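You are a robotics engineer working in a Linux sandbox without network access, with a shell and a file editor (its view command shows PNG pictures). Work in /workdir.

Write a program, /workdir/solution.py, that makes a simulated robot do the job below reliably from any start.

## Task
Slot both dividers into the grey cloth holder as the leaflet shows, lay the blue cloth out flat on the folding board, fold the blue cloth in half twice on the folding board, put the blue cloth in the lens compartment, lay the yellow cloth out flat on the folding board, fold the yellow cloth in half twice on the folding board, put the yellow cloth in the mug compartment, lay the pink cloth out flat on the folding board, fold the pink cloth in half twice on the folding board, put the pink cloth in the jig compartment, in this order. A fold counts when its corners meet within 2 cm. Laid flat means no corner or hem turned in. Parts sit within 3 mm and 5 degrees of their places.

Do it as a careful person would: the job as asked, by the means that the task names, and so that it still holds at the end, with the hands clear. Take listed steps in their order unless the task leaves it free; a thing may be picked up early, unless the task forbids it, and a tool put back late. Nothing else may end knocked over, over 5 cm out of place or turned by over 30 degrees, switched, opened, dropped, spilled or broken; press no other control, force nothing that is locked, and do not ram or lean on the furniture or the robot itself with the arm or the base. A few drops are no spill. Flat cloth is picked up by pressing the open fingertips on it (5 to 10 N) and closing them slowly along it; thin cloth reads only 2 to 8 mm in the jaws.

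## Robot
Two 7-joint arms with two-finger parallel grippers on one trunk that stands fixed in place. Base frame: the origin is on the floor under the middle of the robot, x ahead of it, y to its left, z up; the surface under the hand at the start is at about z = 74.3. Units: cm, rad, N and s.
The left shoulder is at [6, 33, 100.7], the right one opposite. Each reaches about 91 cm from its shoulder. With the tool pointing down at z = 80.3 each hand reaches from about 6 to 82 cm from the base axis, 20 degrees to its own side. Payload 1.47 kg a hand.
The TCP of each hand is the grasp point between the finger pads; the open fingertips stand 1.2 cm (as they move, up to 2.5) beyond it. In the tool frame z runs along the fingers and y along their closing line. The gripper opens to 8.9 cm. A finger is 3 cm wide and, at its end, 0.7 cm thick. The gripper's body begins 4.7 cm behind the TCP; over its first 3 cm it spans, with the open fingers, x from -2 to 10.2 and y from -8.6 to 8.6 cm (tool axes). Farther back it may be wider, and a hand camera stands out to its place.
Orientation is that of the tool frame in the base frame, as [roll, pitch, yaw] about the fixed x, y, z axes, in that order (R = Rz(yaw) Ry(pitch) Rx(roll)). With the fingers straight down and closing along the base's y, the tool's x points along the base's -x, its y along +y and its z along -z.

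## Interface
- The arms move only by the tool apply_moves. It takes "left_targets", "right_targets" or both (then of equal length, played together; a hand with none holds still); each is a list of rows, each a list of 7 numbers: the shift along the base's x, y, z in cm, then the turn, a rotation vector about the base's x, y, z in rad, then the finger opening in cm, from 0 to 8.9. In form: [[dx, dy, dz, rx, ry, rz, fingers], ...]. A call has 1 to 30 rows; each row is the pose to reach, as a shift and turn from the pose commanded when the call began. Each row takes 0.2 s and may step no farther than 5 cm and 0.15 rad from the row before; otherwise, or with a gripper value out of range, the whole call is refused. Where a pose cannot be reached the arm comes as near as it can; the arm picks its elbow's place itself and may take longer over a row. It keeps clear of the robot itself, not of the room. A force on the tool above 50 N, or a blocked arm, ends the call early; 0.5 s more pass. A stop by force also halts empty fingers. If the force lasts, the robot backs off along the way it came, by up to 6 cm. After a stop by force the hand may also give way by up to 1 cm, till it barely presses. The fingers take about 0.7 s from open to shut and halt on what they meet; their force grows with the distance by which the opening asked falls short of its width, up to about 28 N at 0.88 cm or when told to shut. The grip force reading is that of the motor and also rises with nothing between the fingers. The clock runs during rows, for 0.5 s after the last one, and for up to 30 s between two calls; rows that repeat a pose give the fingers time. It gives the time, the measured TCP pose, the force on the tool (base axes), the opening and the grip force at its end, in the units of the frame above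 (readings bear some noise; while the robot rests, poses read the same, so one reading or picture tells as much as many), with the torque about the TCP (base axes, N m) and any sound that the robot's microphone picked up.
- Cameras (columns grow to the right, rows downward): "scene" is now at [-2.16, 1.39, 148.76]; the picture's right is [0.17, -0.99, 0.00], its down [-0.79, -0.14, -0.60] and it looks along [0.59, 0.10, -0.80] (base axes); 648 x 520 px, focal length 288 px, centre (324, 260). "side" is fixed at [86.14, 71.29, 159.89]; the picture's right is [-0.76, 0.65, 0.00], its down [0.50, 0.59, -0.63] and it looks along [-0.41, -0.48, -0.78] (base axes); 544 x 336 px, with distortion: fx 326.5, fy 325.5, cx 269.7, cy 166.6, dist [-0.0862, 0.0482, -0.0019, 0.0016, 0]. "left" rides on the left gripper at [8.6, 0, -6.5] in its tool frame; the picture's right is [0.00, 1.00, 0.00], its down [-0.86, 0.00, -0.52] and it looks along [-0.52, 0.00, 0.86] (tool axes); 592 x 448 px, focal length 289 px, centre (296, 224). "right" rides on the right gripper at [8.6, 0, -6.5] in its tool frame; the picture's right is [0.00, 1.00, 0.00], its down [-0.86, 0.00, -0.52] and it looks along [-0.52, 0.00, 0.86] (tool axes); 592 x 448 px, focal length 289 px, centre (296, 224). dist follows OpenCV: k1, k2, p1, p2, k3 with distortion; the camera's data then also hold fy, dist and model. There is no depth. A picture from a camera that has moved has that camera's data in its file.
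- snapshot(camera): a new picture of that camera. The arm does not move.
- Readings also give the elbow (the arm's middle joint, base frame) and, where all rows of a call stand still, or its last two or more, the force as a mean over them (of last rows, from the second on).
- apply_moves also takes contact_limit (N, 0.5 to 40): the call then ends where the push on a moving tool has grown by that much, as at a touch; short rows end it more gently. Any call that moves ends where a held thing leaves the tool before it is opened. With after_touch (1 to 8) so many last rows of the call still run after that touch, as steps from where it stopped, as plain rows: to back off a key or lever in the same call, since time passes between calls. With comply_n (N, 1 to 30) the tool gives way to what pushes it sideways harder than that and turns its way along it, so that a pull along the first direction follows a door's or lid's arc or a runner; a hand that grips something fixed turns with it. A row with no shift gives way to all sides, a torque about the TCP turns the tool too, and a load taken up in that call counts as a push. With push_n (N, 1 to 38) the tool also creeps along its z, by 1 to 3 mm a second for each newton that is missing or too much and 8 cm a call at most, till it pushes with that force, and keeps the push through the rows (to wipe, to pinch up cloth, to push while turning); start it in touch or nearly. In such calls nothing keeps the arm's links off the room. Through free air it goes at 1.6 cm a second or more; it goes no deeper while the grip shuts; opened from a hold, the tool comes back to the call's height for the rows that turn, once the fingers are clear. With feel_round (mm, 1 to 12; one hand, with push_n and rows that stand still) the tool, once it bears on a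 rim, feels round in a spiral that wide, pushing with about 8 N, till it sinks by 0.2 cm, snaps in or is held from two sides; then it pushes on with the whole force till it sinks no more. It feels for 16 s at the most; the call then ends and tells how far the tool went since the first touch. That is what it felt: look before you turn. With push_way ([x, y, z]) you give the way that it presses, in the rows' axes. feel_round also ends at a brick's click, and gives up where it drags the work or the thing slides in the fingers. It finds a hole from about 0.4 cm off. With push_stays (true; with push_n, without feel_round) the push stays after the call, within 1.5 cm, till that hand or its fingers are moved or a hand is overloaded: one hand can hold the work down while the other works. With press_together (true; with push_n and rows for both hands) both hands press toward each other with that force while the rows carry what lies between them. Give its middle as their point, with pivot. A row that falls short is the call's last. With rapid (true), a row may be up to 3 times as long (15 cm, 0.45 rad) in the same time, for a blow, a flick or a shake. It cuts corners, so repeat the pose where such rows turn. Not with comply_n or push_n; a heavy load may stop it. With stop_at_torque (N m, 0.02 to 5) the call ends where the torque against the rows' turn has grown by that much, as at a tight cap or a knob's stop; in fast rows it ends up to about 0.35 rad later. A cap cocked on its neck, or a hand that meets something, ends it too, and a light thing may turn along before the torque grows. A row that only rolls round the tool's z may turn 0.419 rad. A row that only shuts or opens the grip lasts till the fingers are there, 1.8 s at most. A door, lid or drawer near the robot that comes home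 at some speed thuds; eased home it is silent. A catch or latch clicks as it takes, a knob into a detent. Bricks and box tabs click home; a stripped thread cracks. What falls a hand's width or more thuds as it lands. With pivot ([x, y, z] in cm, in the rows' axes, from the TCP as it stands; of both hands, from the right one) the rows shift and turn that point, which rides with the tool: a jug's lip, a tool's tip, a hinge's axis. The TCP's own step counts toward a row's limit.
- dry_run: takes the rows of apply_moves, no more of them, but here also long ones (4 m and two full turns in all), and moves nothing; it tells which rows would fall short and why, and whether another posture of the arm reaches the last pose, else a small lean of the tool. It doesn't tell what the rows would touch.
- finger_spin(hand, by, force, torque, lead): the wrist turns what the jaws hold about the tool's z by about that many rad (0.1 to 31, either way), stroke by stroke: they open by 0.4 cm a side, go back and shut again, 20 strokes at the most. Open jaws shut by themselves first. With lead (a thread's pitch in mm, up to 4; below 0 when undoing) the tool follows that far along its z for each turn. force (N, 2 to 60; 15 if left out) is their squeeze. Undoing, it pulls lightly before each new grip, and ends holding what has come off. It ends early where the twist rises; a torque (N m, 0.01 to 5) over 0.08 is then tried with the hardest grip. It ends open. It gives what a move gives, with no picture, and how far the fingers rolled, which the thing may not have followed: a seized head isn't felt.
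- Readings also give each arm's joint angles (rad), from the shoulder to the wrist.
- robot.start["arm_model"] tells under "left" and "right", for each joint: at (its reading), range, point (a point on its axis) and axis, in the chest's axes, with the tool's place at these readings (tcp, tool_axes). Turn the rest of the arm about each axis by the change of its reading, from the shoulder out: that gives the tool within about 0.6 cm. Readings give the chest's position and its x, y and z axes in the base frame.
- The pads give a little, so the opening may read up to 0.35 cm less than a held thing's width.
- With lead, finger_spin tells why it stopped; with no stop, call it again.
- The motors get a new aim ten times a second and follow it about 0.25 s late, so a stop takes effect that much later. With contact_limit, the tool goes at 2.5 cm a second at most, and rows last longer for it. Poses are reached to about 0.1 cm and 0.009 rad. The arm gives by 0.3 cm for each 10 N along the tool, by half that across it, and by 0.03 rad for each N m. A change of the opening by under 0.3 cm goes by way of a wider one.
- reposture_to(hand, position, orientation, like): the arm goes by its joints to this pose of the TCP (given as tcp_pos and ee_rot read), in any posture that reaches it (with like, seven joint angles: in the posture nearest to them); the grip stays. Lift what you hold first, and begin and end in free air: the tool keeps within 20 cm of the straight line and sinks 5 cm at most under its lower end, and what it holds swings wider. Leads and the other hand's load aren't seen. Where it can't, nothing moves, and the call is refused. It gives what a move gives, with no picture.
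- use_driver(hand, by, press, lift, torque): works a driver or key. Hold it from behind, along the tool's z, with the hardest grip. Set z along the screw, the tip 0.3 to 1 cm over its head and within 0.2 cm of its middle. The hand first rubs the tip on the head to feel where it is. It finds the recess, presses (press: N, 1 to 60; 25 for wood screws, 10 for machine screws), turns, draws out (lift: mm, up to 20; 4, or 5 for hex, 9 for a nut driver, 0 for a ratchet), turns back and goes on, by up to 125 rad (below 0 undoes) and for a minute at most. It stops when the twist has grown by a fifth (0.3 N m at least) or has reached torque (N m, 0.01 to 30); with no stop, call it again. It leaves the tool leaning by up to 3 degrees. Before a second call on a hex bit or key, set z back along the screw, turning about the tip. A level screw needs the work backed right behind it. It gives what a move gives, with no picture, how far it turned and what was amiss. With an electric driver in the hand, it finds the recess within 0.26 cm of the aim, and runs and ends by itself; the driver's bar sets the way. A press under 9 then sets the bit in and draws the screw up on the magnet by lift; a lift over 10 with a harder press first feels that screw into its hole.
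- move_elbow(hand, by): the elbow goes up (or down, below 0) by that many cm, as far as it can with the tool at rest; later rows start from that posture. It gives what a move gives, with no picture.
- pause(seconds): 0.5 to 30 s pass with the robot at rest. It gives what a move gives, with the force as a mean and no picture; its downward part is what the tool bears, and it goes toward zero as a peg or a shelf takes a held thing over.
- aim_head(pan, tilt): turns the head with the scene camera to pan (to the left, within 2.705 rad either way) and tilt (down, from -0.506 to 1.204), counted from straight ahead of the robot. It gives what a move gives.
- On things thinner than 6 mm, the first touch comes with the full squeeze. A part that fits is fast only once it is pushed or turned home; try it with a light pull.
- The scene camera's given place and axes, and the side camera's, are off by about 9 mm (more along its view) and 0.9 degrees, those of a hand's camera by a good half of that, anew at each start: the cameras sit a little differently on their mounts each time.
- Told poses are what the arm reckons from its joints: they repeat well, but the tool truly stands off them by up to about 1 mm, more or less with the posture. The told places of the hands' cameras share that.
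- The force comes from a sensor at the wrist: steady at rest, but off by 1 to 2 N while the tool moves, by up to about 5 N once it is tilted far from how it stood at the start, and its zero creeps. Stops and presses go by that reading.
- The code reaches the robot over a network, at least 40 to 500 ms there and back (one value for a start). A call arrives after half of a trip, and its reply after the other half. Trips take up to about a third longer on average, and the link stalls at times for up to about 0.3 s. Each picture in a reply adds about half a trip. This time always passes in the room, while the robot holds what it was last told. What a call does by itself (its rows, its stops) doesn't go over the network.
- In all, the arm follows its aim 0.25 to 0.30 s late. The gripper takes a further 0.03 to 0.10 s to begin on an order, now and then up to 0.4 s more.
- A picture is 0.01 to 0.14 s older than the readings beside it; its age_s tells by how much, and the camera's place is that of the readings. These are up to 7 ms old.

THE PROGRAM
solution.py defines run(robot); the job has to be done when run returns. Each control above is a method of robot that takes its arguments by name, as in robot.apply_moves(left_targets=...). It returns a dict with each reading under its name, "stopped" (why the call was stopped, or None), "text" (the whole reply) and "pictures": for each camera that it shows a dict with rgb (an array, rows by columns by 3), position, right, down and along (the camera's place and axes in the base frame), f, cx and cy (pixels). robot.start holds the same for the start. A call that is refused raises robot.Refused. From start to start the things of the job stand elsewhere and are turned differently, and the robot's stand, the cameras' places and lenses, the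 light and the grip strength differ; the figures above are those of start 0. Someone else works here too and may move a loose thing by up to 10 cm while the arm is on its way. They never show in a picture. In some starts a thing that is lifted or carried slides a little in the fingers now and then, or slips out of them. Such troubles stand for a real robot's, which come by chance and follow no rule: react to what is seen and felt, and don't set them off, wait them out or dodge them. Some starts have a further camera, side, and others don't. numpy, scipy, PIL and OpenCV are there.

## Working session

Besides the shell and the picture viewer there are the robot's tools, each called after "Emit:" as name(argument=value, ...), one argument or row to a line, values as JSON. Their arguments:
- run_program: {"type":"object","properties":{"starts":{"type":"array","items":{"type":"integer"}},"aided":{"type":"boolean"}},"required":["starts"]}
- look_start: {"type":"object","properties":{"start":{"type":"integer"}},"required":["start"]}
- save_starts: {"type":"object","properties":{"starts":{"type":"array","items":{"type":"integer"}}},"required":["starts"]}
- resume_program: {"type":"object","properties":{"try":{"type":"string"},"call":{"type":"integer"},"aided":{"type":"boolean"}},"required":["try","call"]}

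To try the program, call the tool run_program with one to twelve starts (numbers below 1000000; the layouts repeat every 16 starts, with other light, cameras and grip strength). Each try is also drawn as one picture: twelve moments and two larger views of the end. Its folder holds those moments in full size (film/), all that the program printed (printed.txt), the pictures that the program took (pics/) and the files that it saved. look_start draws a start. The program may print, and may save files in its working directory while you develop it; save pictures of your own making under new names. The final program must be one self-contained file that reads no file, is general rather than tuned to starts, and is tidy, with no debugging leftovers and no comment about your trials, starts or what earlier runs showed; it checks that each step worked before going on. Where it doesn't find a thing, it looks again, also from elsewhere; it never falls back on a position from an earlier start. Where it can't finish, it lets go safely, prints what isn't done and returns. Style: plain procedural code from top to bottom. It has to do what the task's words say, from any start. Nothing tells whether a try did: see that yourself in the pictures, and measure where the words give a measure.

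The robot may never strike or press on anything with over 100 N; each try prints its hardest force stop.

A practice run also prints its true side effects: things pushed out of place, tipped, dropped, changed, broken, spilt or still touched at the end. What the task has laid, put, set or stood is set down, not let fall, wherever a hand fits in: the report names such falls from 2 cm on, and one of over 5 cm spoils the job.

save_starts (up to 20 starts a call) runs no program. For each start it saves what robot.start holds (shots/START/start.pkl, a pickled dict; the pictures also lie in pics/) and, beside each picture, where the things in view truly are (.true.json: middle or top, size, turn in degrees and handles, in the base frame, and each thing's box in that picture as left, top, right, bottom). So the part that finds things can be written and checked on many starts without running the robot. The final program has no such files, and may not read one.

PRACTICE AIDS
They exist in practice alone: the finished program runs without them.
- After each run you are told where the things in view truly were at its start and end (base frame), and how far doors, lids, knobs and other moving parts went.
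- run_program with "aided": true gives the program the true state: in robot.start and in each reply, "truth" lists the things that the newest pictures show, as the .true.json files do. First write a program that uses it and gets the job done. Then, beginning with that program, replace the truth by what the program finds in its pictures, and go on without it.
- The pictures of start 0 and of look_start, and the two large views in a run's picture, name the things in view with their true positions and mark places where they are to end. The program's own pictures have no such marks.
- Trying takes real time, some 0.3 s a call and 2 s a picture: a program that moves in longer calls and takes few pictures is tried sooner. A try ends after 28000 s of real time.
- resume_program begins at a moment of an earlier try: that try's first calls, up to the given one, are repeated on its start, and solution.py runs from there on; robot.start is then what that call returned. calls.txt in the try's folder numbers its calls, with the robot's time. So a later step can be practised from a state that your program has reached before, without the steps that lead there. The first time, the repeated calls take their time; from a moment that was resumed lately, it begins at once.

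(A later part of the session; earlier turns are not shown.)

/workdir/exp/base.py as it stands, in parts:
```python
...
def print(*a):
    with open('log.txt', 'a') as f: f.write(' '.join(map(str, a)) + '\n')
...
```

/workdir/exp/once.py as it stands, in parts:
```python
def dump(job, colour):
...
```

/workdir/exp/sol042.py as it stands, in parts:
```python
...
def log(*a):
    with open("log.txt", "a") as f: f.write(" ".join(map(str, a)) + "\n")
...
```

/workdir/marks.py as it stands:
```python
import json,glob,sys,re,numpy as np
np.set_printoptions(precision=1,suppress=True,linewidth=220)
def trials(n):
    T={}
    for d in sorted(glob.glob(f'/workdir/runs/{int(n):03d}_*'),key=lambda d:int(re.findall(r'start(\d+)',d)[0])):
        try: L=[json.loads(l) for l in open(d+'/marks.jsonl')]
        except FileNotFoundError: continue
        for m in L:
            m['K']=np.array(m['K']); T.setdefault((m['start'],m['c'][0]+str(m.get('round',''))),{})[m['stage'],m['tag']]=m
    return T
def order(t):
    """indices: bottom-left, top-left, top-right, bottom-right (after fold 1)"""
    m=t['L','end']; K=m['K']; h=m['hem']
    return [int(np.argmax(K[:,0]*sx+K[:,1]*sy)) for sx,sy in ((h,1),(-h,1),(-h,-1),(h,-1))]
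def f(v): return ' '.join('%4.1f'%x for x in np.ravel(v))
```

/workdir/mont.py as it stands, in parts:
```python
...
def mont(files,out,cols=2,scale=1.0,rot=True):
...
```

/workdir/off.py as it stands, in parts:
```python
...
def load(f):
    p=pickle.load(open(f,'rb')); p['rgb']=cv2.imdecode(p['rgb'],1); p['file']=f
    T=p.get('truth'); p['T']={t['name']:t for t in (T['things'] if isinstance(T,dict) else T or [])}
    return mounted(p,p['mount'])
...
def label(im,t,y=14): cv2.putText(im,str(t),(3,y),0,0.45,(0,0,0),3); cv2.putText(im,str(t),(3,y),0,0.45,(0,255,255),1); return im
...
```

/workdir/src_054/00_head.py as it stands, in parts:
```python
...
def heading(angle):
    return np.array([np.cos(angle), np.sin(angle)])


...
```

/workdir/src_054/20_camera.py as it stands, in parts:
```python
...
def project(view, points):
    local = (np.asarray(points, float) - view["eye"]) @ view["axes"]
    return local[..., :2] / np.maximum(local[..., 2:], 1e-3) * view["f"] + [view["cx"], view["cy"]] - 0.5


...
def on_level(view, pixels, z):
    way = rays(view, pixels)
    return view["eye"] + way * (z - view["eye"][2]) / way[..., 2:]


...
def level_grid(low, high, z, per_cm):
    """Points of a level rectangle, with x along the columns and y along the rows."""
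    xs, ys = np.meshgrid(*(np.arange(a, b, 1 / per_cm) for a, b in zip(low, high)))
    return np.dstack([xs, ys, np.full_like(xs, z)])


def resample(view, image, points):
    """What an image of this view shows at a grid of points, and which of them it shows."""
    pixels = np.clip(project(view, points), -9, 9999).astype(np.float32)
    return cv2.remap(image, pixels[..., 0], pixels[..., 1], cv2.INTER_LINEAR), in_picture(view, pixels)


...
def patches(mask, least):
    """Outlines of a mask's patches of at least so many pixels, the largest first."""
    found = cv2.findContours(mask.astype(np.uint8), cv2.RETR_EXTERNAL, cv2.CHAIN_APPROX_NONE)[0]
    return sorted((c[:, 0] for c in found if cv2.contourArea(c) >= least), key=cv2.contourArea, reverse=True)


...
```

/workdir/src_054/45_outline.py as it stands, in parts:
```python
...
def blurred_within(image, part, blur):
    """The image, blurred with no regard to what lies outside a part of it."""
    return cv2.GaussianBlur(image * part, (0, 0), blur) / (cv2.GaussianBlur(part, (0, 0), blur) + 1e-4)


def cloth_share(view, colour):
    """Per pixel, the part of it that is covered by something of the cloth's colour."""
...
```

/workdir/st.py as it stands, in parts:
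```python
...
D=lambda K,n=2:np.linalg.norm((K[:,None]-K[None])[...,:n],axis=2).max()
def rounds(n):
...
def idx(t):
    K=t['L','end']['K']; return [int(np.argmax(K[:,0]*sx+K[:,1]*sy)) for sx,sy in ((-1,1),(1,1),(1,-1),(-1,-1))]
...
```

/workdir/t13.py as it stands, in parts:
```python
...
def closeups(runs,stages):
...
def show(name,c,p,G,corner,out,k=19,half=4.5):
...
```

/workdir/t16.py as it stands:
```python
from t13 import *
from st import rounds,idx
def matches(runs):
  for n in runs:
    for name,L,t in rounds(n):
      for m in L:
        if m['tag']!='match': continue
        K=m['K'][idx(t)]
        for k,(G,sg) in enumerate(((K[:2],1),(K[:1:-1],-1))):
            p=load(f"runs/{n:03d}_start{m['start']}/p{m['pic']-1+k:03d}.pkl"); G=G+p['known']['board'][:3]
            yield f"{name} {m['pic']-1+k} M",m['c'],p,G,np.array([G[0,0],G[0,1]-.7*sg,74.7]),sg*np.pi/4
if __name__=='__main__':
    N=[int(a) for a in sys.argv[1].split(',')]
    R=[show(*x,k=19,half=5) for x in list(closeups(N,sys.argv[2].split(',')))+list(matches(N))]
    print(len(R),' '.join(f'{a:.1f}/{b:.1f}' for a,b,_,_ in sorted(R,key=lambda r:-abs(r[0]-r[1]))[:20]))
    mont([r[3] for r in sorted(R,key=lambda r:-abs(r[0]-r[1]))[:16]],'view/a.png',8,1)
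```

```bash
cd /workdir && cat > t18.py <<'EOF'
from t16 import *
if not os.path.exists('/tmp/cl2.pkl'):
    X=list(closeups([50,51,52,54],['F2','S']))+list(matches([52,54])); Y=[]
    for name,c,p,G,place,out in X:
        points = level_grid(place[:2] - 8, place[:2] + 8, place[2], 15)
        cov=cv2.fillPoly(np.zeros(points.shape[:2], np.float32),patches(resample(p, cloth_share(p, c), points)[0] > 0.5, 0)[:1], 1)
        G=on_level(p,project(p,G),place[2])
        Y.append((name,G,place,out,np.float32(points),cov,resample(p, np.log(p["rgb"].astype(np.float32).max(axis=2) + 5), points)[0]))
    pickle.dump(Y,open('/tmp/cl2.pkl','wb'))
Y=pickle.load(open('/tmp/cl2.pkl','rb'))
def top(place,outward,points,covered,light,k=1.0,thr=0.006,noise=3.4,lev=0.65,b2=3.5,sk=0.4,arm=49):
    inner = cv2.erode(covered, np.ones((3, 3)))
    fine,coarse, rim = (np.dstack(np.gradient(image)[::-1]) for image in (
        blurred_within(light, inner, 1.2), blurred_within(light, inner, b2), cv2.GaussianBlur(covered, (0, 0), 1.2)))
    grain = np.median(np.append(np.abs((fine-coarse)[inner > 0]), 0))
    steps=fine*np.clip(1-k*np.linalg.norm(coarse,axis=2)/(np.linalg.norm(fine,axis=2)+1e-6),0,1)[...,None] if k else fine-coarse
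    edges = steps * inner[..., None] / max(thr, noise * grain) + 6 * rim
    arms = np.zeros((2, *light.shape))
    for (a, side), askew in itertools.product(zip(arms, (1, -1)), np.linspace(-sk, sk, 13)):
        facing, line = outward + side * np.pi / 4 + askew, np.zeros((101, 101), np.float32)
        cv2.line(line, (50, 50), np.int32(50.5 + arm * heading(facing + side * np.pi / 2)), 1)
        np.maximum(a, cv2.filter2D(np.float32(np.clip(-edges @ heading(facing), 0, 1)), -1, line / line.sum()), out=a)
    near = np.linalg.norm(points - place, axis=2) < 4.5
    im=cv2.GaussianBlur(arms.min(axis=0), (0, 0), 1.2)
    return sorted(points[near & (im > lev) & (im == cv2.dilate(im, np.ones((7, 7)))), :2], key=lambda p: p @ heading(outward))[:1]
if __name__=='__main__':
  for kw in eval(sys.argv[1]):
    s=str(kw)
    for kind in (True,False):
        E=[]
        for name,G,place,out,*r in Y:
            if name.endswith('M')!=kind: continue
            T=top(place,out,*r,**kw)
            E.append((np.min(np.linalg.norm(G[:,:2]-T[0],axis=1)),np.linalg.norm(T[0]-G[-1,:2])) if T else (9,9))
        s+='\n   %s n %d none %d false %s missed %s'%('M' if kind else 'F2S',len(E),sum(e[0]==9 for e in E),sorted(round(float(e[0]),1) for e in E if .8<e[0]<9),sorted(round(float(e[1]),1) for e in E if e[0]<=.8 and e[1]>.9))
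    print(s)
EOF
time python3 t18.py "[dict(k=0),dict(k=1.5,thr=.004,noise=2.8),dict(k=1.25,thr=.005,noise=3),dict(k=1.25,thr=.004,noise=2.5),dict(k=1.0),dict(k=1.25,thr=.004,noise=2.5,lev=.55),dict(k=1.5,thr=.003,noise=2,lev=.55)]"
```

```text
{'k': 0}
   M n 192 none 1 false [0.8, 0.8, 0.8, 1.0, 1.2, 1.2, 1.3, 1.4, 1.4, 1.4, 1.4, 1.5, 1.8, 2.3, 3.4, 3.6, 3.6, 3.7, 3.8, 4.0, 4.3, 4.5, 4.6] missed [0.9, 1.0, 1.0, 3.0]
   F2S n 138 none 0 false [0.8, 1.0, 1.4, 3.5, 3.7, 3.9] missed [0.9, 0.9, 1.0, 1.0, 1.0, 1.0, 1.1, 1.1, 1.1, 1.1, 1.4, 1.5, 1.5, 1.5, 1.6, 1.7]
{'k': 1.5, 'thr': 0.004, 'noise': 2.8}
   M n 192 none 1 false [1.2, 1.2, 1.4, 1.4] missed [0.9, 0.9, 1.0, 1.0, 1.0, 1.0, 1.1, 1.1, 1.4, 1.6, 1.7, 2.1, 2.9]
   F2S n 138 none 0 false [1.0] missed [0.9, 0.9, 1.0, 1.0, 1.1, 1.1, 1.1, 1.1, 1.4, 1.5, 1.5, 1.5, 1.5, 1.7, 2.6, 2.8]
{'k': 1.25, 'thr': 0.005, 'noise': 3}
   M n 192 none 1 false [0.8, 1.0, 1.2, 1.3, 1.4, 1.5, 1.5, 4.5] missed [0.9, 1.0, 1.0, 1.0, 1.0, 1.1, 1.1, 1.4, 2.9]
   F2S n 138 none 0 false [1.0] missed [0.9, 0.9, 1.0, 1.0, 1.1, 1.1, 1.1, 1.1, 1.1, 1.1, 1.4, 1.5, 1.5, 1.5, 1.5, 1.7, 2.6, 2.7]
{'k': 1.25, 'thr': 0.004, 'noise': 2.5}
   M n 192 none 1 false [0.8, 1.0, 1.1, 1.2, 1.4, 1.4, 1.5, 1.5, 1.6, 1.7, 3.6, 3.6, 4.3, 4.5] missed [0.9, 1.0, 1.0, 1.0, 1.1, 1.1, 1.4, 2.9]
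   F2S n 138 none 0 false [0.9] missed [0.9, 0.9, 1.0, 1.0, 1.0, 1.1, 1.1, 1.1, 1.1, 1.1, 1.4, 1.5, 1.5, 1.5, 1.5, 1.7, 2.6, 2.7]
{'k': 1.0}
   M n 192 none 1 false [0.8, 0.8, 0.8, 1.0, 1.2, 1.2, 1.4, 1.4, 1.4, 1.5, 1.5, 1.6, 1.6, 1.7, 3.6, 3.7, 3.7, 4.3, 4.5, 4.6] missed [0.9, 1.0, 1.0, 1.0, 1.1, 1.1, 1.4, 2.9]
   F2S n 138 none 0 false [0.9, 3.5, 3.7] missed [0.9, 0.9, 1.0, 1.0, 1.0, 1.1, 1.1, 1.1, 1.1, 1.1, 1.4, 1.5, 1.5, 1.5, 1.5, 1.6, 1.7, 2.7]
{'k': 1.25, 'thr': 0.004, 'noise': 2.5, 'lev': 0.55}
   M n 192 none 0 false [0.8, 0.8, 0.9, 1.0, 1.0, 1.2, 1.2, 1.2, 1.3, 1.4, 1.5, 1.5, 1.6, 1.6, 1.6, 2.3, 3.6, 3.6, 3.6, 3.9, 4.5, 4.6, 4.7] missed [0.9, 1.0, 1.1, 1.1, 1.2, 1.3, 1.5, 2.9]
   F2S n 138 none 0 false [0.9, 1.4, 3.7, 3.9] missed [0.9, 0.9, 0.9, 1.0, 1.0, 1.0, 1.1, 1.1, 1.1, 1.1, 1.1, 1.3, 1.4, 1.5, 1.5, 1.7, 1.7, 1.8, 2.0, 2.7]
{'k': 1.5, 'thr': 0.003, 'noise': 2, 'lev': 0.55}
   M n 192 none 0 false [0.8, 0.8, 0.9, 0.9, 1.0, 1.0, 1.1, 1.2, 1.2, 1.2, 1.2, 1.3, 1.3, 1.4, 1.4, 1.5, 1.7, 2.3, 3.6, 3.6] missed [0.9, 1.0, 1.0, 1.1, 1.2, 1.3, 1.5, 2.9]
   F2S n 138 none 0 false [0.9, 3.9] missed [0.9, 0.9, 0.9, 1.0, 1.0, 1.0, 1.0, 1.1, 1.1, 1.1, 1.1, 1.4, 1.5, 1.5, 1.5, 1.7, 2.8]
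real	4m14.447s
user	4m11.268s
sys	0m3.272s
```

```bash
cd /workdir && cat > t19.py <<'EOF'
from t16 import *
ims=[]
for n in sys.argv[1].split(','):
  n=int(n)
  for name,L,t in rounds(n):
    if ('F2','end') not in t: continue
    ms=[m for m in L if m['tag']=='match']; i=idx(t); neat=ms[0]['V']['neat']; k=int(neat=='right'); sg=1-2*k
    s=name+' '+neat[0]
    for m in ms:
        K=m['K'][i]; s+=' ||'
        for kk in (k,1-k):
            G=(K[:2],K[:1:-1])[kk]; S=np.array(m['V']['stacks'][kk]); g=1-2*kk
            s+=' %4.1f(%3.1f) x%4.1f z%.1f'%((G[0]-G[1])[1]*g,max((S-S[0])[:,1]*g),(G[1]-G[0])[0],G[1,2])
    print(s)
    G=(K[:2],K[:1:-1])[k]; p=load(f"runs/{n:03d}_start{m['start']}/p{m['pic']-1+k:03d}.pkl"); G=G+p['known']['board'][:3]
    E=t['F2','end']['K'][i[::-sg]]; e=(E[2]-E[3])[:2]*[1,sg]
    ims.append((np.linalg.norm(e),show(name+' %.1f %.1f'%tuple(e),m['c'],p,G,np.array([G[0,0],G[0,1]-.7*sg,74.7]),sg*np.pi/4,k=17,half=5)[3]))
mont([i for _,i in sorted(ims,key=lambda a:a[0])],'view/a.png',9,1)
EOF
python3 t19.py 54
```

```text
208b0 l ||  1.6(1.4) x 0.5 z0.1  0.7(0.6) x-0.3 z0.3 ||  0.6(0.4) x 0.4 z0.3  0.6(0.6) x-0.3 z0.3 ||  0.4(0.2) x 0.2 z0.4  0.4(0.3) x-0.4 z0.4
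209b0 r ||  0.8(0.7) x-0.1 z0.3  0.5(0.4) x 0.3 z0.3
209y0 l ||  0.5(0.0) x-0.7 z0.6  0.1(-0.0) x-0.2 z0.5
209y1 l ||  2.6(0.0) x-1.2 z0.6 -0.3(-0.0) x 0.3 z0.2
210b1 l ||  1.5(1.4) x 0.0 z0.3 -0.1(-0.0) x 0.2 z0.2 ||  1.2(1.1) x 0.1 z0.3 -0.1(-0.0) x 0.0 z0.2 ||  1.1(0.9) x 0.2 z0.3 -0.2(-0.0) x-0.1 z0.2
210b2 r ||  1.2(0.9) x-0.7 z0.8  1.3(0.0) x-0.8 z0.4
212b0 r ||  0.5(0.3) x-1.0 z0.5  0.3(0.0) x-0.5 z0.5
212b1 l ||  0.8(0.7) x-0.5 z0.6  0.6(0.4) x 0.0 z0.8
213b0 l ||  0.3(0.0) x-0.2 z0.3  0.5(-0.0) x 0.9 z0.3
213y0 l ||  2.3(1.7) x-0.6 z0.3  0.5(0.3) x-0.9 z0.7 ||  1.9(1.5) x-0.7 z0.2  0.3(0.3) x-0.9 z0.8 ||  1.4(0.5) x-0.9 z0.3  0.5(0.4) x-0.7 z0.8
213p0 r ||  1.5(1.5) x 0.5 z0.3 -0.4(0.0) x 0.1 z0.5 ||  1.4(1.2) x 0.4 z0.3 -0.4(0.0) x 0.0 z0.5 ||  1.3(1.2) x 0.4 z0.4 -0.4(0.0) x 0.0 z0.5
214b0 l ||  1.1(1.0) x 0.0 z0.3  0.2(0.1) x 0.1 z0.2
214y0 r ||  0.6(0.5) x-0.1 z0.6  0.7(0.5) x 0.3 z0.3 ||  0.6(0.4) x 0.0 z0.6  0.2(0.0) x 0.2 z0.2
214p1 r ||  0.8(0.7) x-0.4 z0.6  1.4(1.3) x 0.1 z0.6 ||  0.7(0.7) x-0.5 z0.6  0.0(0.0) x 0.0 z0.8
215b0 r ||  0.6(0.6) x-0.8 z0.5  0.8(0.0) x 0.2 z0.6
215y0 l ||  1.4(0.0) x-0.1 z0.2 -0.6(-0.0) x-0.4 z0.1
215p0 r || -0.4(-0.0) x-0.7 z0.3  0.9(0.0) x 0.4 z0.5
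217b0 r ||  0.5(0.3) x 0.2 z0.5  1.0(1.0) x 0.1 z0.3 ||  0.4(0.1) x 0.2 z0.4  0.9(0.9) x 0.2 z0.3 ||  0.4(0.1) x 0.2 z0.4  0.9(0.9) x 0.3 z0.3
217b1 l ||  1.3(1.2) x 0.0 z0.5 -0.5(-0.0) x 0.9 z0.5 ||  1.2(1.1) x-0.2 z0.5 -1.1(0.1) x 0.7 z0.4 ||  1.2(1.1) x-0.2 z0.5 -1.1(0.1) x 0.6 z0.4
217y0 r ||  1.3(1.3) x-0.6 z0.4  0.0(0.1) x 0.7 z0.2 ||  0.8(0.7) x-0.4 z0.5  0.1(0.0) x 0.6 z0.2
217p0 r ||  1.0(0.9) x-0.1 z0.4  0.7(0.7) x-0.9 z0.6 ||  1.0(0.9) x-0.1 z0.4  0.2(0.3) x-1.0 z0.6
219b0 l ||  0.9(0.7) x-0.2 z0.4  0.4(-0.0) x-0.2 z0.3
219y0 l ||  0.7(0.6) x-0.4 z0.5  0.7(0.7) x-0.2 z0.3 ||  0.6(0.5) x-0.5 z0.5  0.2(0.1) x-0.4 z0.4
219p0 r ||  0.4(0.2) x-1.0 z0.6  1.0(1.1) x 0.1 z0.5 ||  0.4(0.2) x-1.1 z0.6  0.0(0.0) x-0.1 z0.6
219p1 l ||  0.9(0.8) x 0.0 z0.4  0.6(0.9) x 0.3 z0.4 ||  0.9(0.7) x-0.1 z0.4  0.1(0.1) x 0.1 z0.8
221b0 l ||  0.6(0.6) x-0.1 z0.4 -0.3(-0.0) x-0.4 z0.8
221y1 r ||  0.5(-0.0) x 0.2 z1.0  0.2(0.0) x 0.7 z0.2
221p0 r ||  0.7(0.7) x 0.0 z0.2  0.5(0.3) x 0.6 z0.1
222b0 r ||  1.2(1.1) x-0.4 z0.4  0.2(0.0) x-1.0 z0.6 ||  0.8(0.8) x-0.5 z0.4  0.2(0.0) x-1.0 z0.6
222y0 r ||  0.7(0.7) x-0.8 z0.4  0.8(0.0) x-0.5 z0.4
222p1 r ||  0.5(-0.0) x 0.2 z0.4  0.2(0.0) x 1.4 z0.2
222p2 r ||  1.2(-0.0) x-1.2 z0.8 -0.7(0.0) x-0.9 z0.7
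223b0 r ||  0.9(0.9) x-0.3 z0.7  0.2(0.0) x-0.3 z0.3
223y0 r ||  1.2(1.1) x 0.1 z0.3  0.4(0.0) x 0.4 z0.2 ||  0.9(0.9) x 0.1 z0.3  0.4(0.2) x 0.3 z0.2
223p1 r ||  1.5(1.5) x 0.9 z0.3  0.5(0.0) x 0.3 z0.4 ||  1.5(1.4) x 0.9 z0.3  0.3(0.0) x 0.2 z0.3 ||  1.6(1.5) x 0.9 z0.3  0.4(0.0) x 0.1 z0.3
```

View /workdir/view/a.png

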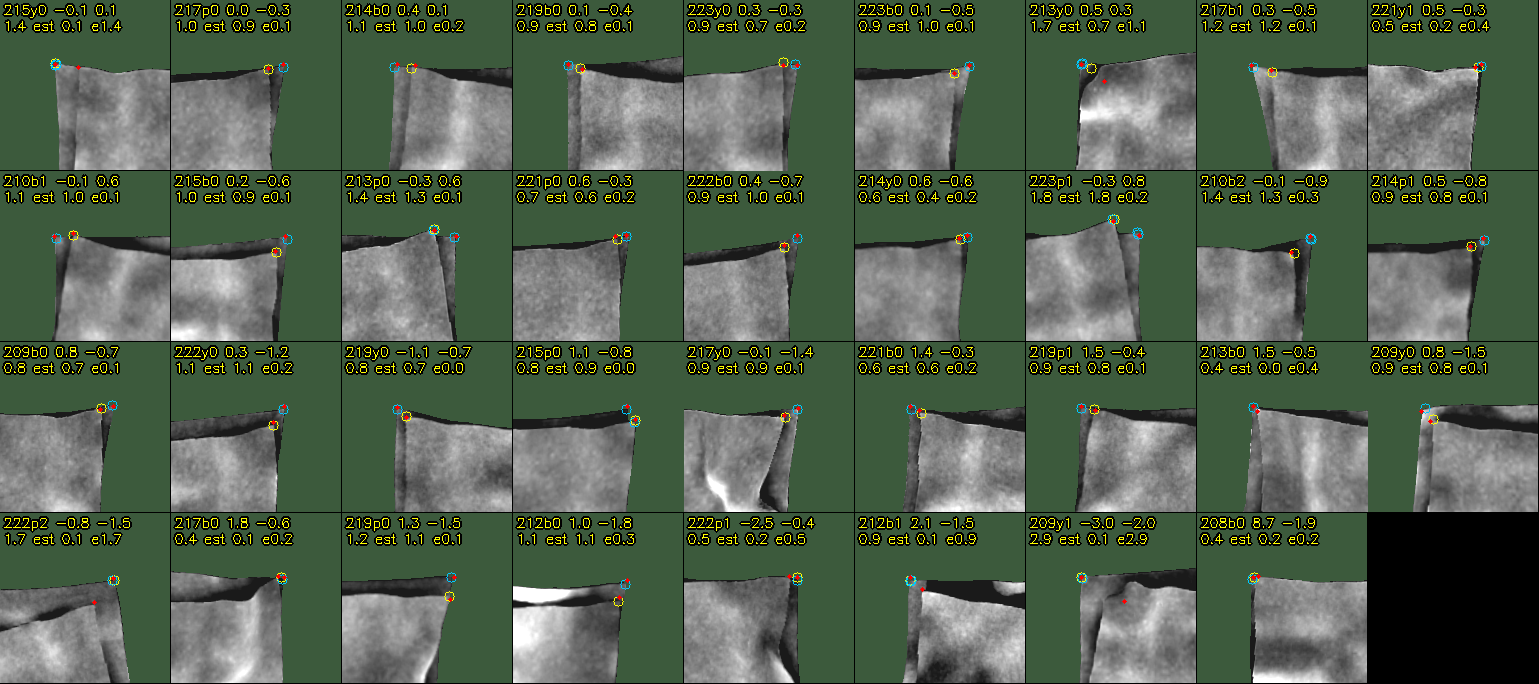

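```bash
cd /workdir && grep -n "@edge\|scoop" runs/054_start210/log.txt | awk -F'[][]' '{print}' | cut -c1-210 | sed -n '22,62p'; python3 lc.py 54:210b:3:27 9 5.0; python3 - <<'EOF'
import sys; sys.argv=['x']
from lc import *
M=[m for m in map(json.loads,open('runs/054_start210/marks.jsonl')) if m['stage'] in('S','F2') and m['tag'] in('shoved','end')]
print([(m['stage'],m['tag'],m['pic']) for m in M])
P=[m['pic'] for m in M if m['stage']=='S']
mont([label(load(f"runs/054_start210/p{k:03d}.pkl")['rgb'][60:360,120:480].copy(),str(k)) for k in [P[0]-2,P[0],P[1],P[4],P[-3]-2,P[-3],P[-2],P[-1]]],'view/b.png',4,1)
EOF
```

```text
383:  #377 [scoop>take] t=740.3 | r [22.1, -3.5, 78.58, 1.57, 0.62, 0.0] F=[-1.4, 0.4, 0.8] o=7.88 g=0.1
384:  #378 [scoop>take] t=743.0 | r [22.12, -3.44, 74.8, 1.58, 0.51, 0.0] F=[-1.4, 0.1, 0.9] o=7.88 g=0.0 !! right hand out of reach, approached as far as the arm can: row 10 (row 10: the arm would meet the rob
385:  #379 [scoop>take] t=745.2 | r [25.27, -3.48, 76.49, 1.57, 0.62, -0.0] F=[-1.7, 0.2, 0.8] o=7.92 g=0.0
386:  #380 [scoop>take] t=748.4 | r [21.91, -3.5, 74.97, 1.57, 0.62, 0.0] F=[-1.5, 0.3, 1.0] o=0.86 g=28.1
387:  #381 [scoop>take] t=750.4 | r [22.74, -3.55, 76.09, 1.57, 0.62, 0.0] F=[-1.9, 0.1, 0.7] o=2.45 g=0.1
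388:  #382 [scoop>take] t=752.4 | r [21.97, -3.52, 74.94, 1.57, 0.62, 0.0] F=[-1.5, 0.4, 0.8] o=0.83 g=24.9
389:  #383 [scoop>take] t=754.4 | r [22.69, -3.56, 76.1, 1.57, 0.62, 0.0] F=[-1.8, 0.1, 0.5] o=2.38 g=0.0
390:  #384 [scoop>take] t=756.4 | r [21.94, -3.49, 74.95, 1.57, 0.62, -0.0] F=[-1.1, 0.4, 0.7] o=0.79 g=25.7
391:  #385 [scoop>take] t=758.4 | r [22.68, -3.42, 76.09, 1.57, 0.62, 0.0] F=[-1.6, 0.2, 0.9] o=2.41 g=0.1
392:  #386 [scoop>take] t=762.6 | r [22.04, -3.48, 78.54, 1.57, 0.62, 0.0] F=[-1.5, 0.3, 0.7] o=7.92 g=0.1
393:  #387 [scoop>take] t=764.4 | r [29.41, -3.51, 81.45, 1.57, 0.62, -0.0] F=[-1.5, 0.0, 0.8] o=7.92 g=0.0
397:@edge 0.18 [-1.85, 0.82] [[-22.4, 9.0], [-17.9, 21.1], [-6.7, 19.7], [-9.1, 6.1]]
406:@edge -0.01 [-0.04, -0.06] [[-23.1, 8.0], [-21.0, 20.9], [-9.7, 21.4], [-9.5, 7.6]]
407:  #399 [scoop>park] t=788.0 | l [36.93, 14.5, 104.3, -0.54, -0.0, -0.0] F=[0.1, 0.7, -0.7] o=8.78 g=0.0
408:  #400 [scoop>take] t=793.4 | r [21.91, -3.38, 78.56, 1.57, 0.62, -0.0] F=[-1.7, 0.3, 0.8] o=7.92 g=0.1
409:  #401 [scoop>take] t=795.6 | r [21.79, -3.38, 75.66, 1.57, 0.56, -0.0] F=[-1.6, 0.4, 0.6] o=7.92 g=0.0 !! right hand out of reach, approached as far as the arm can: row 8 (row 8: the arm would meet the rob
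410:  #402 [scoop>take] t=797.7 | r [21.83, -3.44, 78.52, 1.57, 0.61, 0.01] F=[-1.6, 0.1, 0.8] o=7.92 g=0.0
411:  #403 [scoop>take] t=799.5 | r [29.14, -3.42, 81.55, 1.57, 0.62, 0.0] F=[-1.6, 0.3, 0.8] o=7.92 g=0.0
415:@edge -0.01 [-0.08, -0.0] [[-23.1, 8.0], [-20.9, 20.9], [-9.6, 21.4], [-9.5, 7.5]]
416:  #407 [scoop>park] t=808.7 | l [37.0, 14.52, 104.27, -0.54, -0.0, 0.0] F=[0.3, 1.3, -1.0] o=8.78 g=0.1
417:  #408 [scoop>take] t=813.3 | r [21.93, -3.46, 78.49, 1.57, 0.62, -0.0] F=[-2.0, 0.1, 0.6] o=7.85 g=0.1
418:  #409 [scoop>take] t=815.9 | r [21.96, -3.35, 75.13, 1.57, 0.53, -0.0] F=[-1.4, 0.2, 0.5] o=7.85 g=0.1 !! right hand out of reach, approached as far as the arm can: row 10 (row 10: the arm would meet the r
419:  #410 [scoop>take] t=818.1 | r [21.95, -3.39, 78.5, 1.57, 0.61, 0.0] F=[-1.7, 0.2, 0.7] o=7.85 g=0.1
420:  #411 [scoop>take] t=819.9 | r [29.29, -3.5, 81.53, 1.57, 0.62, 0.0] F=[-1.7, 0.1, 0.6] o=7.85 g=0.0
424:@edge -0.01 [-0.08, -0.04] [[-23.1, 8.0], [-20.9, 21.0], [-9.6, 21.4], [-9.5, 7.6]]
425:  #415 [scoop>park] t=829.1 | l [37.01, 14.44, 104.31, -0.54, -0.0, -0.0] F=[0.2, 1.1, -0.6] o=8.78 g=0.0
426:  #416 [scoop>take] t=833.7 | r [21.94, -3.46, 78.56, 1.57, 0.62, -0.0] F=[-1.7, 0.1, 0.9] o=7.92 g=0.0
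427:  #417 [scoop>take] t=835.9 | r [21.76, -3.4, 75.63, 1.57, 0.55, -0.0] F=[-1.4, 0.0, 0.6] o=7.92 g=0.1 !! right hand out of reach, approached as far as the arm can: row 8 (row 8: the arm would meet the robo
428:  #418 [scoop>take] t=837.9 | r [21.95, -3.45, 78.48, 1.57, 0.62, 0.01] F=[-1.8, 0.1, 0.6] o=7.92 g=0.0
429:  #419 [scoop>take] t=838.9 | r [29.48, -3.36, 81.52, 1.57, 0.62, 0.01] F=[-1.5, 0.3, 0.7] o=7.92 g=0.0
433:@edge -0.01 [-0.08, -0.05] [[-23.1, 8.1], [-20.9, 20.9], [-9.6, 21.4], [-9.5, 7.6]]
434:  #423 [scoop>park] t=847.5 | l [36.94, 14.56, 104.23, -0.54, 0.0, 0.0] F=[0.0, 1.1, -0.7] o=8.78 g=0.1
435:  #424 [scoop>take] t=852.7 | r [21.93, -3.43, 78.55, 1.58, 0.62, 0.0] F=[-1.9, 0.4, 0.9] o=7.88 g=0.0
436:  #425 [scoop>take] t=854.9 | r [21.75, -3.4, 75.58, 1.57, 0.55, 0.0] F=[-1.6, 0.2, 0.7] o=7.88 g=0.1 !! right hand out of reach, approached as far as the arm can: row 8 (row 8: the arm would meet the robot
437:  #426 [scoop>take] t=856.9 | r [21.94, -3.45, 78.55, 1.57, 0.62, 0.0] F=[-1.8, 0.3, 0.9] o=7.88 g=0.1
438:  #427 [scoop>take] t=858.1 | r [29.35, -3.4, 81.52, 1.57, 0.62, 0.0] F=[-1.5, 0.4, 0.7] o=7.88 g=0.2
442:@edge -0.01 [-0.06, -0.02] [[-23.1, 8.0], [-20.9, 20.9], [-9.6, 21.4], [-9.5, 7.6]]
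443:  #431 [scoop>park] t=866.5 | l [37.0, 14.47, 104.3, -0.54, -0.0, 0.0] F=[-0.2, 0.7, -0.6] o=8.78 g=0.1
444:  #432 [scoop>take] t=871.1 | r [21.87, -3.53, 78.49, 1.57, 0.62, -0.0] F=[-1.8, 0.4, 0.9] o=7.96 g=0.0
445:  #433 [scoop>take] t=873.3 | r [21.71, -3.34, 75.8, 1.57, 0.56, 0.0] F=[-1.8, 0.6, 0.8] o=7.96 g=0.0 !! right hand out of reach, approached as far as the arm can: row 8 (row 8: the arm would meet the robot
446:  #434 [scoop>take] t=875.1 | r [21.94, -3.54, 78.45, 1.57, 0.62, -0.0] F=[-1.7, 0.2, 0.6] o=7.96 g=0.0
27
[('F2', 'shoved', 58), ('F2', 'shoved', 59), ('F2', 'shoved', 60), ('F2', 'end', 62), ('S', 'shoved', 64), ('S', 'shoved', 65), ('S', 'shoved', 66), ('S', 'shoved', 67), ('S', 'shoved', 68), ('S', 'shoved', 69), ('S', 'shoved', 70), ('S', 'shoved', 71), ('S', 'shoved', 72), ('S', 'shoved', 73), ('F2', 'shoved', 127), ('F2', 'end', 129), ('S', 'shoved', 131), ('S', 'shoved', 132), ('S', 'end', 133)]
```

View /workdir/view/b.png

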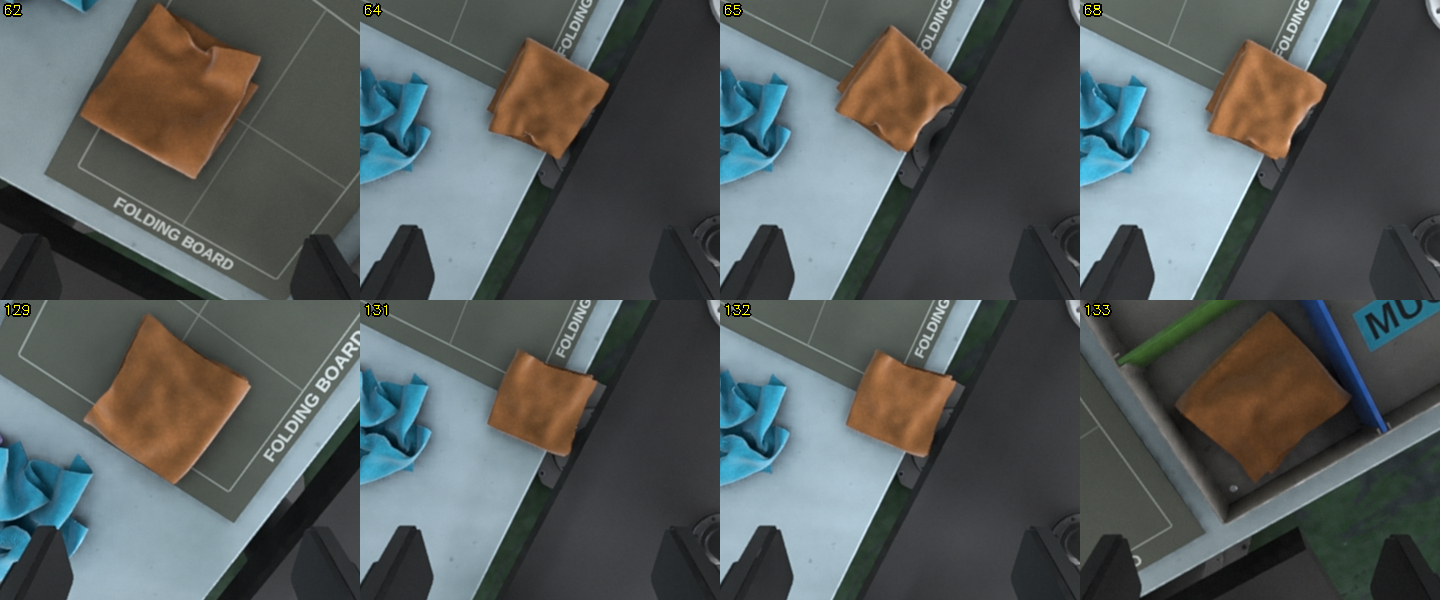

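```bash
cd /workdir && cat > d37.py <<'EOF'
from st import *
X=[];Y=[];N=[]
for n in sys.argv[1].split(','):
  for name,L,t in rounds(n):
    if ('F2','end') not in t or ('F2','held') not in t or ('L','end') not in t: continue
    i=idx(t); r=t['F2','ready']['K'][i]; sg=1
    if r[0,0]<r[3,0]: i=i[::-1]; sg=-1
    M=np.array([1,-sg,1]); K=lambda tag,s='F2':t[s,tag]['K'][i]*M; H=lambda tag:np.array(t['F2',tag]['hands']['left'][:3])*M
    e=K('end'); r=K('ready'); a,b,c,d=np.array(t['F2','ready']['V']['fig'])*M[:2]; ms=t['F2','ready']['V']['misses']
    if D(e)>3: continue
    low=np.array(t['F2','apex']['V']['lowest'])*M[:2]
    ang=np.arctan2(*(c-b)[::-1]); err=((e[3]+e[2]-e[0]-e[1])/2)[:2]
    N.append((err[0],'%s %s m%d err %4.1f %4.1f K3 %4.1f| b-a %4.1f spare %4.1f c-K0 %4.1f c-K1 %4.1f| slid pinch %4.1f apex %4.1f end %4.1f seen %4.1f | grip len %4.1f flap %4.1f  ang %.2f'%(name,'RL'[sg<0],ms,*err,(e[3]-e[0])[0],b[0]-a[0],np.linalg.norm(c-b)-26,c[0]-r[0,0],c[0]-r[1,0],K('pinched')[0,0]-r[0,0],K('apex')[0,0]-r[0,0],e[0,0]-r[0,0],(low-c)[0],H('pinched')[0]-(K('pinched')[0,0]-26),e[3,0]-H('held')[0],ang)))
    X.append([1,b[0]-a[0],np.linalg.norm(c-b)-26,ang*10,ms>0,(low-c)[0],sg]); Y.append([*err,(e[3]-e[0])[0]])
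for _,s in sorted(N): print(s)
X=np.array(X);Y=np.array(Y); w=np.linalg.lstsq(X,Y,rcond=None)[0]; print(len(X),np.round(w.T,2).tolist(),'mean',Y.mean(0).round(2).tolist(),'sd',Y.std(0).round(2).tolist(),(Y-X@w).std(0).round(2).tolist(),X.mean(0).round(2).tolist(),X.std(0).round(2).tolist())
EOF
python3 d37.py 54
```

```text
215y0 L m1 err -0.9 -0.1 K3 -0.6| b-a -0.3 spare  0.2 c-K0  0.5 c-K1 -0.1| slid pinch  0.0 apex  0.0 end  0.0 seen -0.2 | grip len  3.9 flap  2.6  ang -0.00
214b0 L m1 err -0.8  0.2 K3 -0.9| b-a  0.5 spare -0.6 c-K0 -0.3 c-K1 -0.0| slid pinch -0.1 apex -0.1 end  0.1 seen -0.2 | grip len  3.5 flap  2.5  ang 0.01
221y1 R m2 err -0.7  0.3 K3 -1.1| b-a -0.4 spare -0.3 c-K0 -0.3 c-K1  0.1| slid pinch  0.0 apex  0.0 end  0.1 seen -0.3 | grip len  3.5 flap  2.9  ang 0.01
221p0 R m1 err -0.7 -0.3 K3 -1.2| b-a -0.0 spare -0.5 c-K0 -0.1 c-K1  0.5| slid pinch  0.0 apex  0.0 end  0.1 seen -0.6 | grip len  3.7 flap  2.7  ang 0.01
222p2 R m0 err -0.5 -0.1 K3  0.0| b-a  0.1 spare  0.1 c-K0  0.5 c-K1 -0.2| slid pinch -0.6 apex -0.6 end -0.5 seen -0.5 | grip len  3.6 flap  2.3  ang -0.00
217y0 R m0 err -0.4 -0.2 K3 -0.3| b-a -0.3 spare -0.1 c-K0 -0.3 c-K1 -0.2| slid pinch -0.4 apex -0.4 end -0.4 seen -0.4 | grip len  3.2 flap  2.7  ang 0.02
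219y0 L m0 err -0.2 -0.3 K3 -0.1| b-a -0.0 spare -0.3 c-K0  0.0 c-K1  0.1| slid pinch -0.6 apex -0.6 end -0.5 seen -0.7 | grip len  3.6 flap  2.6  ang -0.01
223p1 R m0 err -0.2 -0.3 K3  0.2| b-a  0.7 spare -0.1 c-K0 -0.1 c-K1  0.3| slid pinch -0.2 apex -0.2 end -0.1 seen -0.3 | grip len  2.6 flap  3.0  ang -0.02
210b2 R m0 err -0.0  0.2 K3 -0.3| b-a -0.2 spare -0.3 c-K0  0.0 c-K1  1.0| slid pinch  0.0 apex  0.0 end  0.0 seen -0.3 | grip len  3.3 flap  2.6  ang -0.03
209b0 R m2 err -0.0  0.3 K3 -0.4| b-a -0.5 spare -0.3 c-K0 -0.1 c-K1  0.4| slid pinch  0.0 apex  0.0 end  0.0 seen -0.1 | grip len  3.8 flap  3.1  ang 0.01
213p0 R m0 err  0.1 -0.8 K3  0.7| b-a  0.9 spare  0.3 c-K0  0.4 c-K1  0.0| slid pinch -0.1 apex -0.1 end -0.1 seen -0.1 | grip len  2.6 flap  2.8  ang -0.02
213b0 L m0 err  0.2 -0.0 K3 -0.8| b-a  0.8 spare -0.6 c-K0 -0.1 c-K1  0.5| slid pinch -0.6 apex -0.6 end -0.5 seen -1.3 | grip len  3.5 flap  2.1  ang 0.02
214y0 R m1 err  0.2 -0.0 K3 -0.1| b-a -0.1 spare -0.3 c-K0 -0.3 c-K1  0.0| slid pinch  0.0 apex  0.0 end  0.0 seen  0.0 | grip len  3.4 flap  3.3  ang -0.01
209y0 L m0 err  0.3 -0.7 K3 -0.2| b-a  1.4 spare -0.4 c-K0 -0.1 c-K1  0.0| slid pinch  0.0 apex  0.0 end  0.0 seen -0.1 | grip len  2.5 flap  2.0  ang -0.04
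221b0 L m1 err  0.3 -0.3 K3 -0.5| b-a  1.3 spare -0.5 c-K0 -0.2 c-K1 -0.2| slid pinch -0.1 apex -0.1 end  0.0 seen  0.6 | grip len  3.2 flap  1.9  ang -0.04
210b1 L m2 err  0.3 -0.1 K3  0.6| b-a  1.0 spare -0.1 c-K0  0.2 c-K1  0.0| slid pinch -0.5 apex -0.5 end -0.4 seen -0.9 | grip len  3.8 flap  3.7  ang -0.00
212b1 L m0 err  0.4 -1.0 K3 -0.6| b-a  1.0 spare -0.3 c-K0 -0.1 c-K1  0.4| slid pinch -0.3 apex -0.3 end -0.1 seen -0.4 | grip len  2.8 flap  2.0  ang -0.00
223b0 R m0 err  0.4 -0.2 K3  0.4| b-a -0.4 spare -0.3 c-K0 -0.2 c-K1  0.0| slid pinch  0.0 apex  0.0 end  0.1 seen -0.1 | grip len  3.1 flap  3.4  ang -0.02
217p0 R m0 err  0.5  0.4 K3  0.7| b-a -0.5 spare -0.1 c-K0  0.1 c-K1  0.3| slid pinch -0.2 apex -0.2 end -0.1 seen -0.5 | grip len  3.3 flap  3.8  ang -0.01
223y0 R m0 err  0.5  0.2 K3  0.3| b-a -0.3 spare -0.3 c-K0 -0.2 c-K1  0.2| slid pinch -0.1 apex -0.1 end -0.1 seen -0.3 | grip len  3.1 flap  3.3  ang -0.01
219b0 L m0 err  0.5  0.4 K3  0.1| b-a  0.9 spare -0.7 c-K0  0.3 c-K1  0.8| slid pinch  0.0 apex  0.0 end  0.4 seen  0.1 | grip len  3.3 flap  2.2  ang -0.01
219p0 R m0 err  0.5 -0.3 K3 -0.2| b-a -0.9 spare  0.0 c-K0  0.2 c-K1  0.2| slid pinch -0.7 apex -0.8 end -0.7 seen -1.1 | grip len  4.0 flap  3.1  ang 0.01
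215p0 R m1 err  0.7  0.2 K3 -0.4| b-a -0.9 spare  0.6 c-K0  0.3 c-K1  1.2| slid pinch -0.7 apex -0.7 end -0.5 seen -0.6 | grip len  4.2 flap  3.3  ang -0.01
217b1 L m0 err  0.7  0.6 K3  1.3| b-a -0.2 spare -0.2 c-K0  1.1 c-K1 -0.0| slid pinch -0.3 apex -0.3 end -0.3 seen -0.7 | grip len  4.5 flap  3.3  ang -0.02
215b0 R m0 err  0.7  0.0 K3  0.6| b-a -0.1 spare -0.4 c-K0  0.0 c-K1  0.8| slid pinch  0.0 apex  0.0 end  0.1 seen  0.0 | grip len  3.2 flap  3.3  ang -0.02
213y0 L m0 err  0.8 -0.4 K3  0.3| b-a  1.8 spare -0.3 c-K0 -0.2 c-K1  0.3| slid pinch  0.0 apex  0.0 end  0.2 seen  0.3 | grip len  2.1 flap  2.2  ang -0.04
214p1 R m0 err  0.9 -0.3 K3  0.7| b-a -0.5 spare -0.2 c-K0  0.1 c-K1  0.2| slid pinch -0.1 apex  0.0 end  0.0 seen  0.0 | grip len  3.5 flap  3.4  ang -0.03
217b0 R m1 err  0.9  0.3 K3 -0.5| b-a  0.8 spare -0.6 c-K0 -0.2 c-K1  0.8| slid pinch  0.0 apex  0.0 end  0.1 seen -0.1 | grip len  3.4 flap  2.7  ang 0.01
222b0 R m0 err  1.0  0.5 K3  1.0| b-a -0.0 spare -0.3 c-K0  0.2 c-K1  0.3| slid pinch -0.3 apex -0.3 end -0.3 seen -0.3 | grip len  3.6 flap  3.3  ang -0.01
222y0 R m0 err  1.0  0.0 K3  0.9| b-a -0.1 spare -0.3 c-K0  0.2 c-K1  1.0| slid pinch -0.2 apex -0.2 end -0.1 seen -0.2 | grip len  3.5 flap  3.4  ang -0.02
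219p1 L m0 err  1.2 -0.8 K3  0.3| b-a  1.7 spare -0.2 c-K0  0.2 c-K1  0.4| slid pinch -1.0 apex -1.0 end -0.7 seen -0.7 | grip len  3.4 flap  2.1  ang -0.02
212b0 R m2 err  1.4 -1.2 K3  0.8| b-a -0.5 spare -0.3 c-K0 -0.1 c-K1  0.2| slid pinch -0.2 apex -0.2 end -0.2 seen -0.0 | grip len  3.8 flap  4.1  ang -0.03
32 [[-0.3, 0.11, -0.52, -2.24, -0.04, -0.53, 0.22], [-0.04, -0.28, -0.47, 0.66, -0.06, 0.12, -0.04], [-0.1, -0.12, 0.11, -2.14, -0.42, -0.2, 0.09]] mean [0.29, -0.13, 0.02] sd [0.59, 0.44, 0.63] [0.5, 0.37, 0.46] [1.0, 0.21, -0.23, -0.11, 0.34, -0.31, 0.25] [0.0, 0.73, 0.25, 0.16, 0.47, 0.38, 0.97]
```

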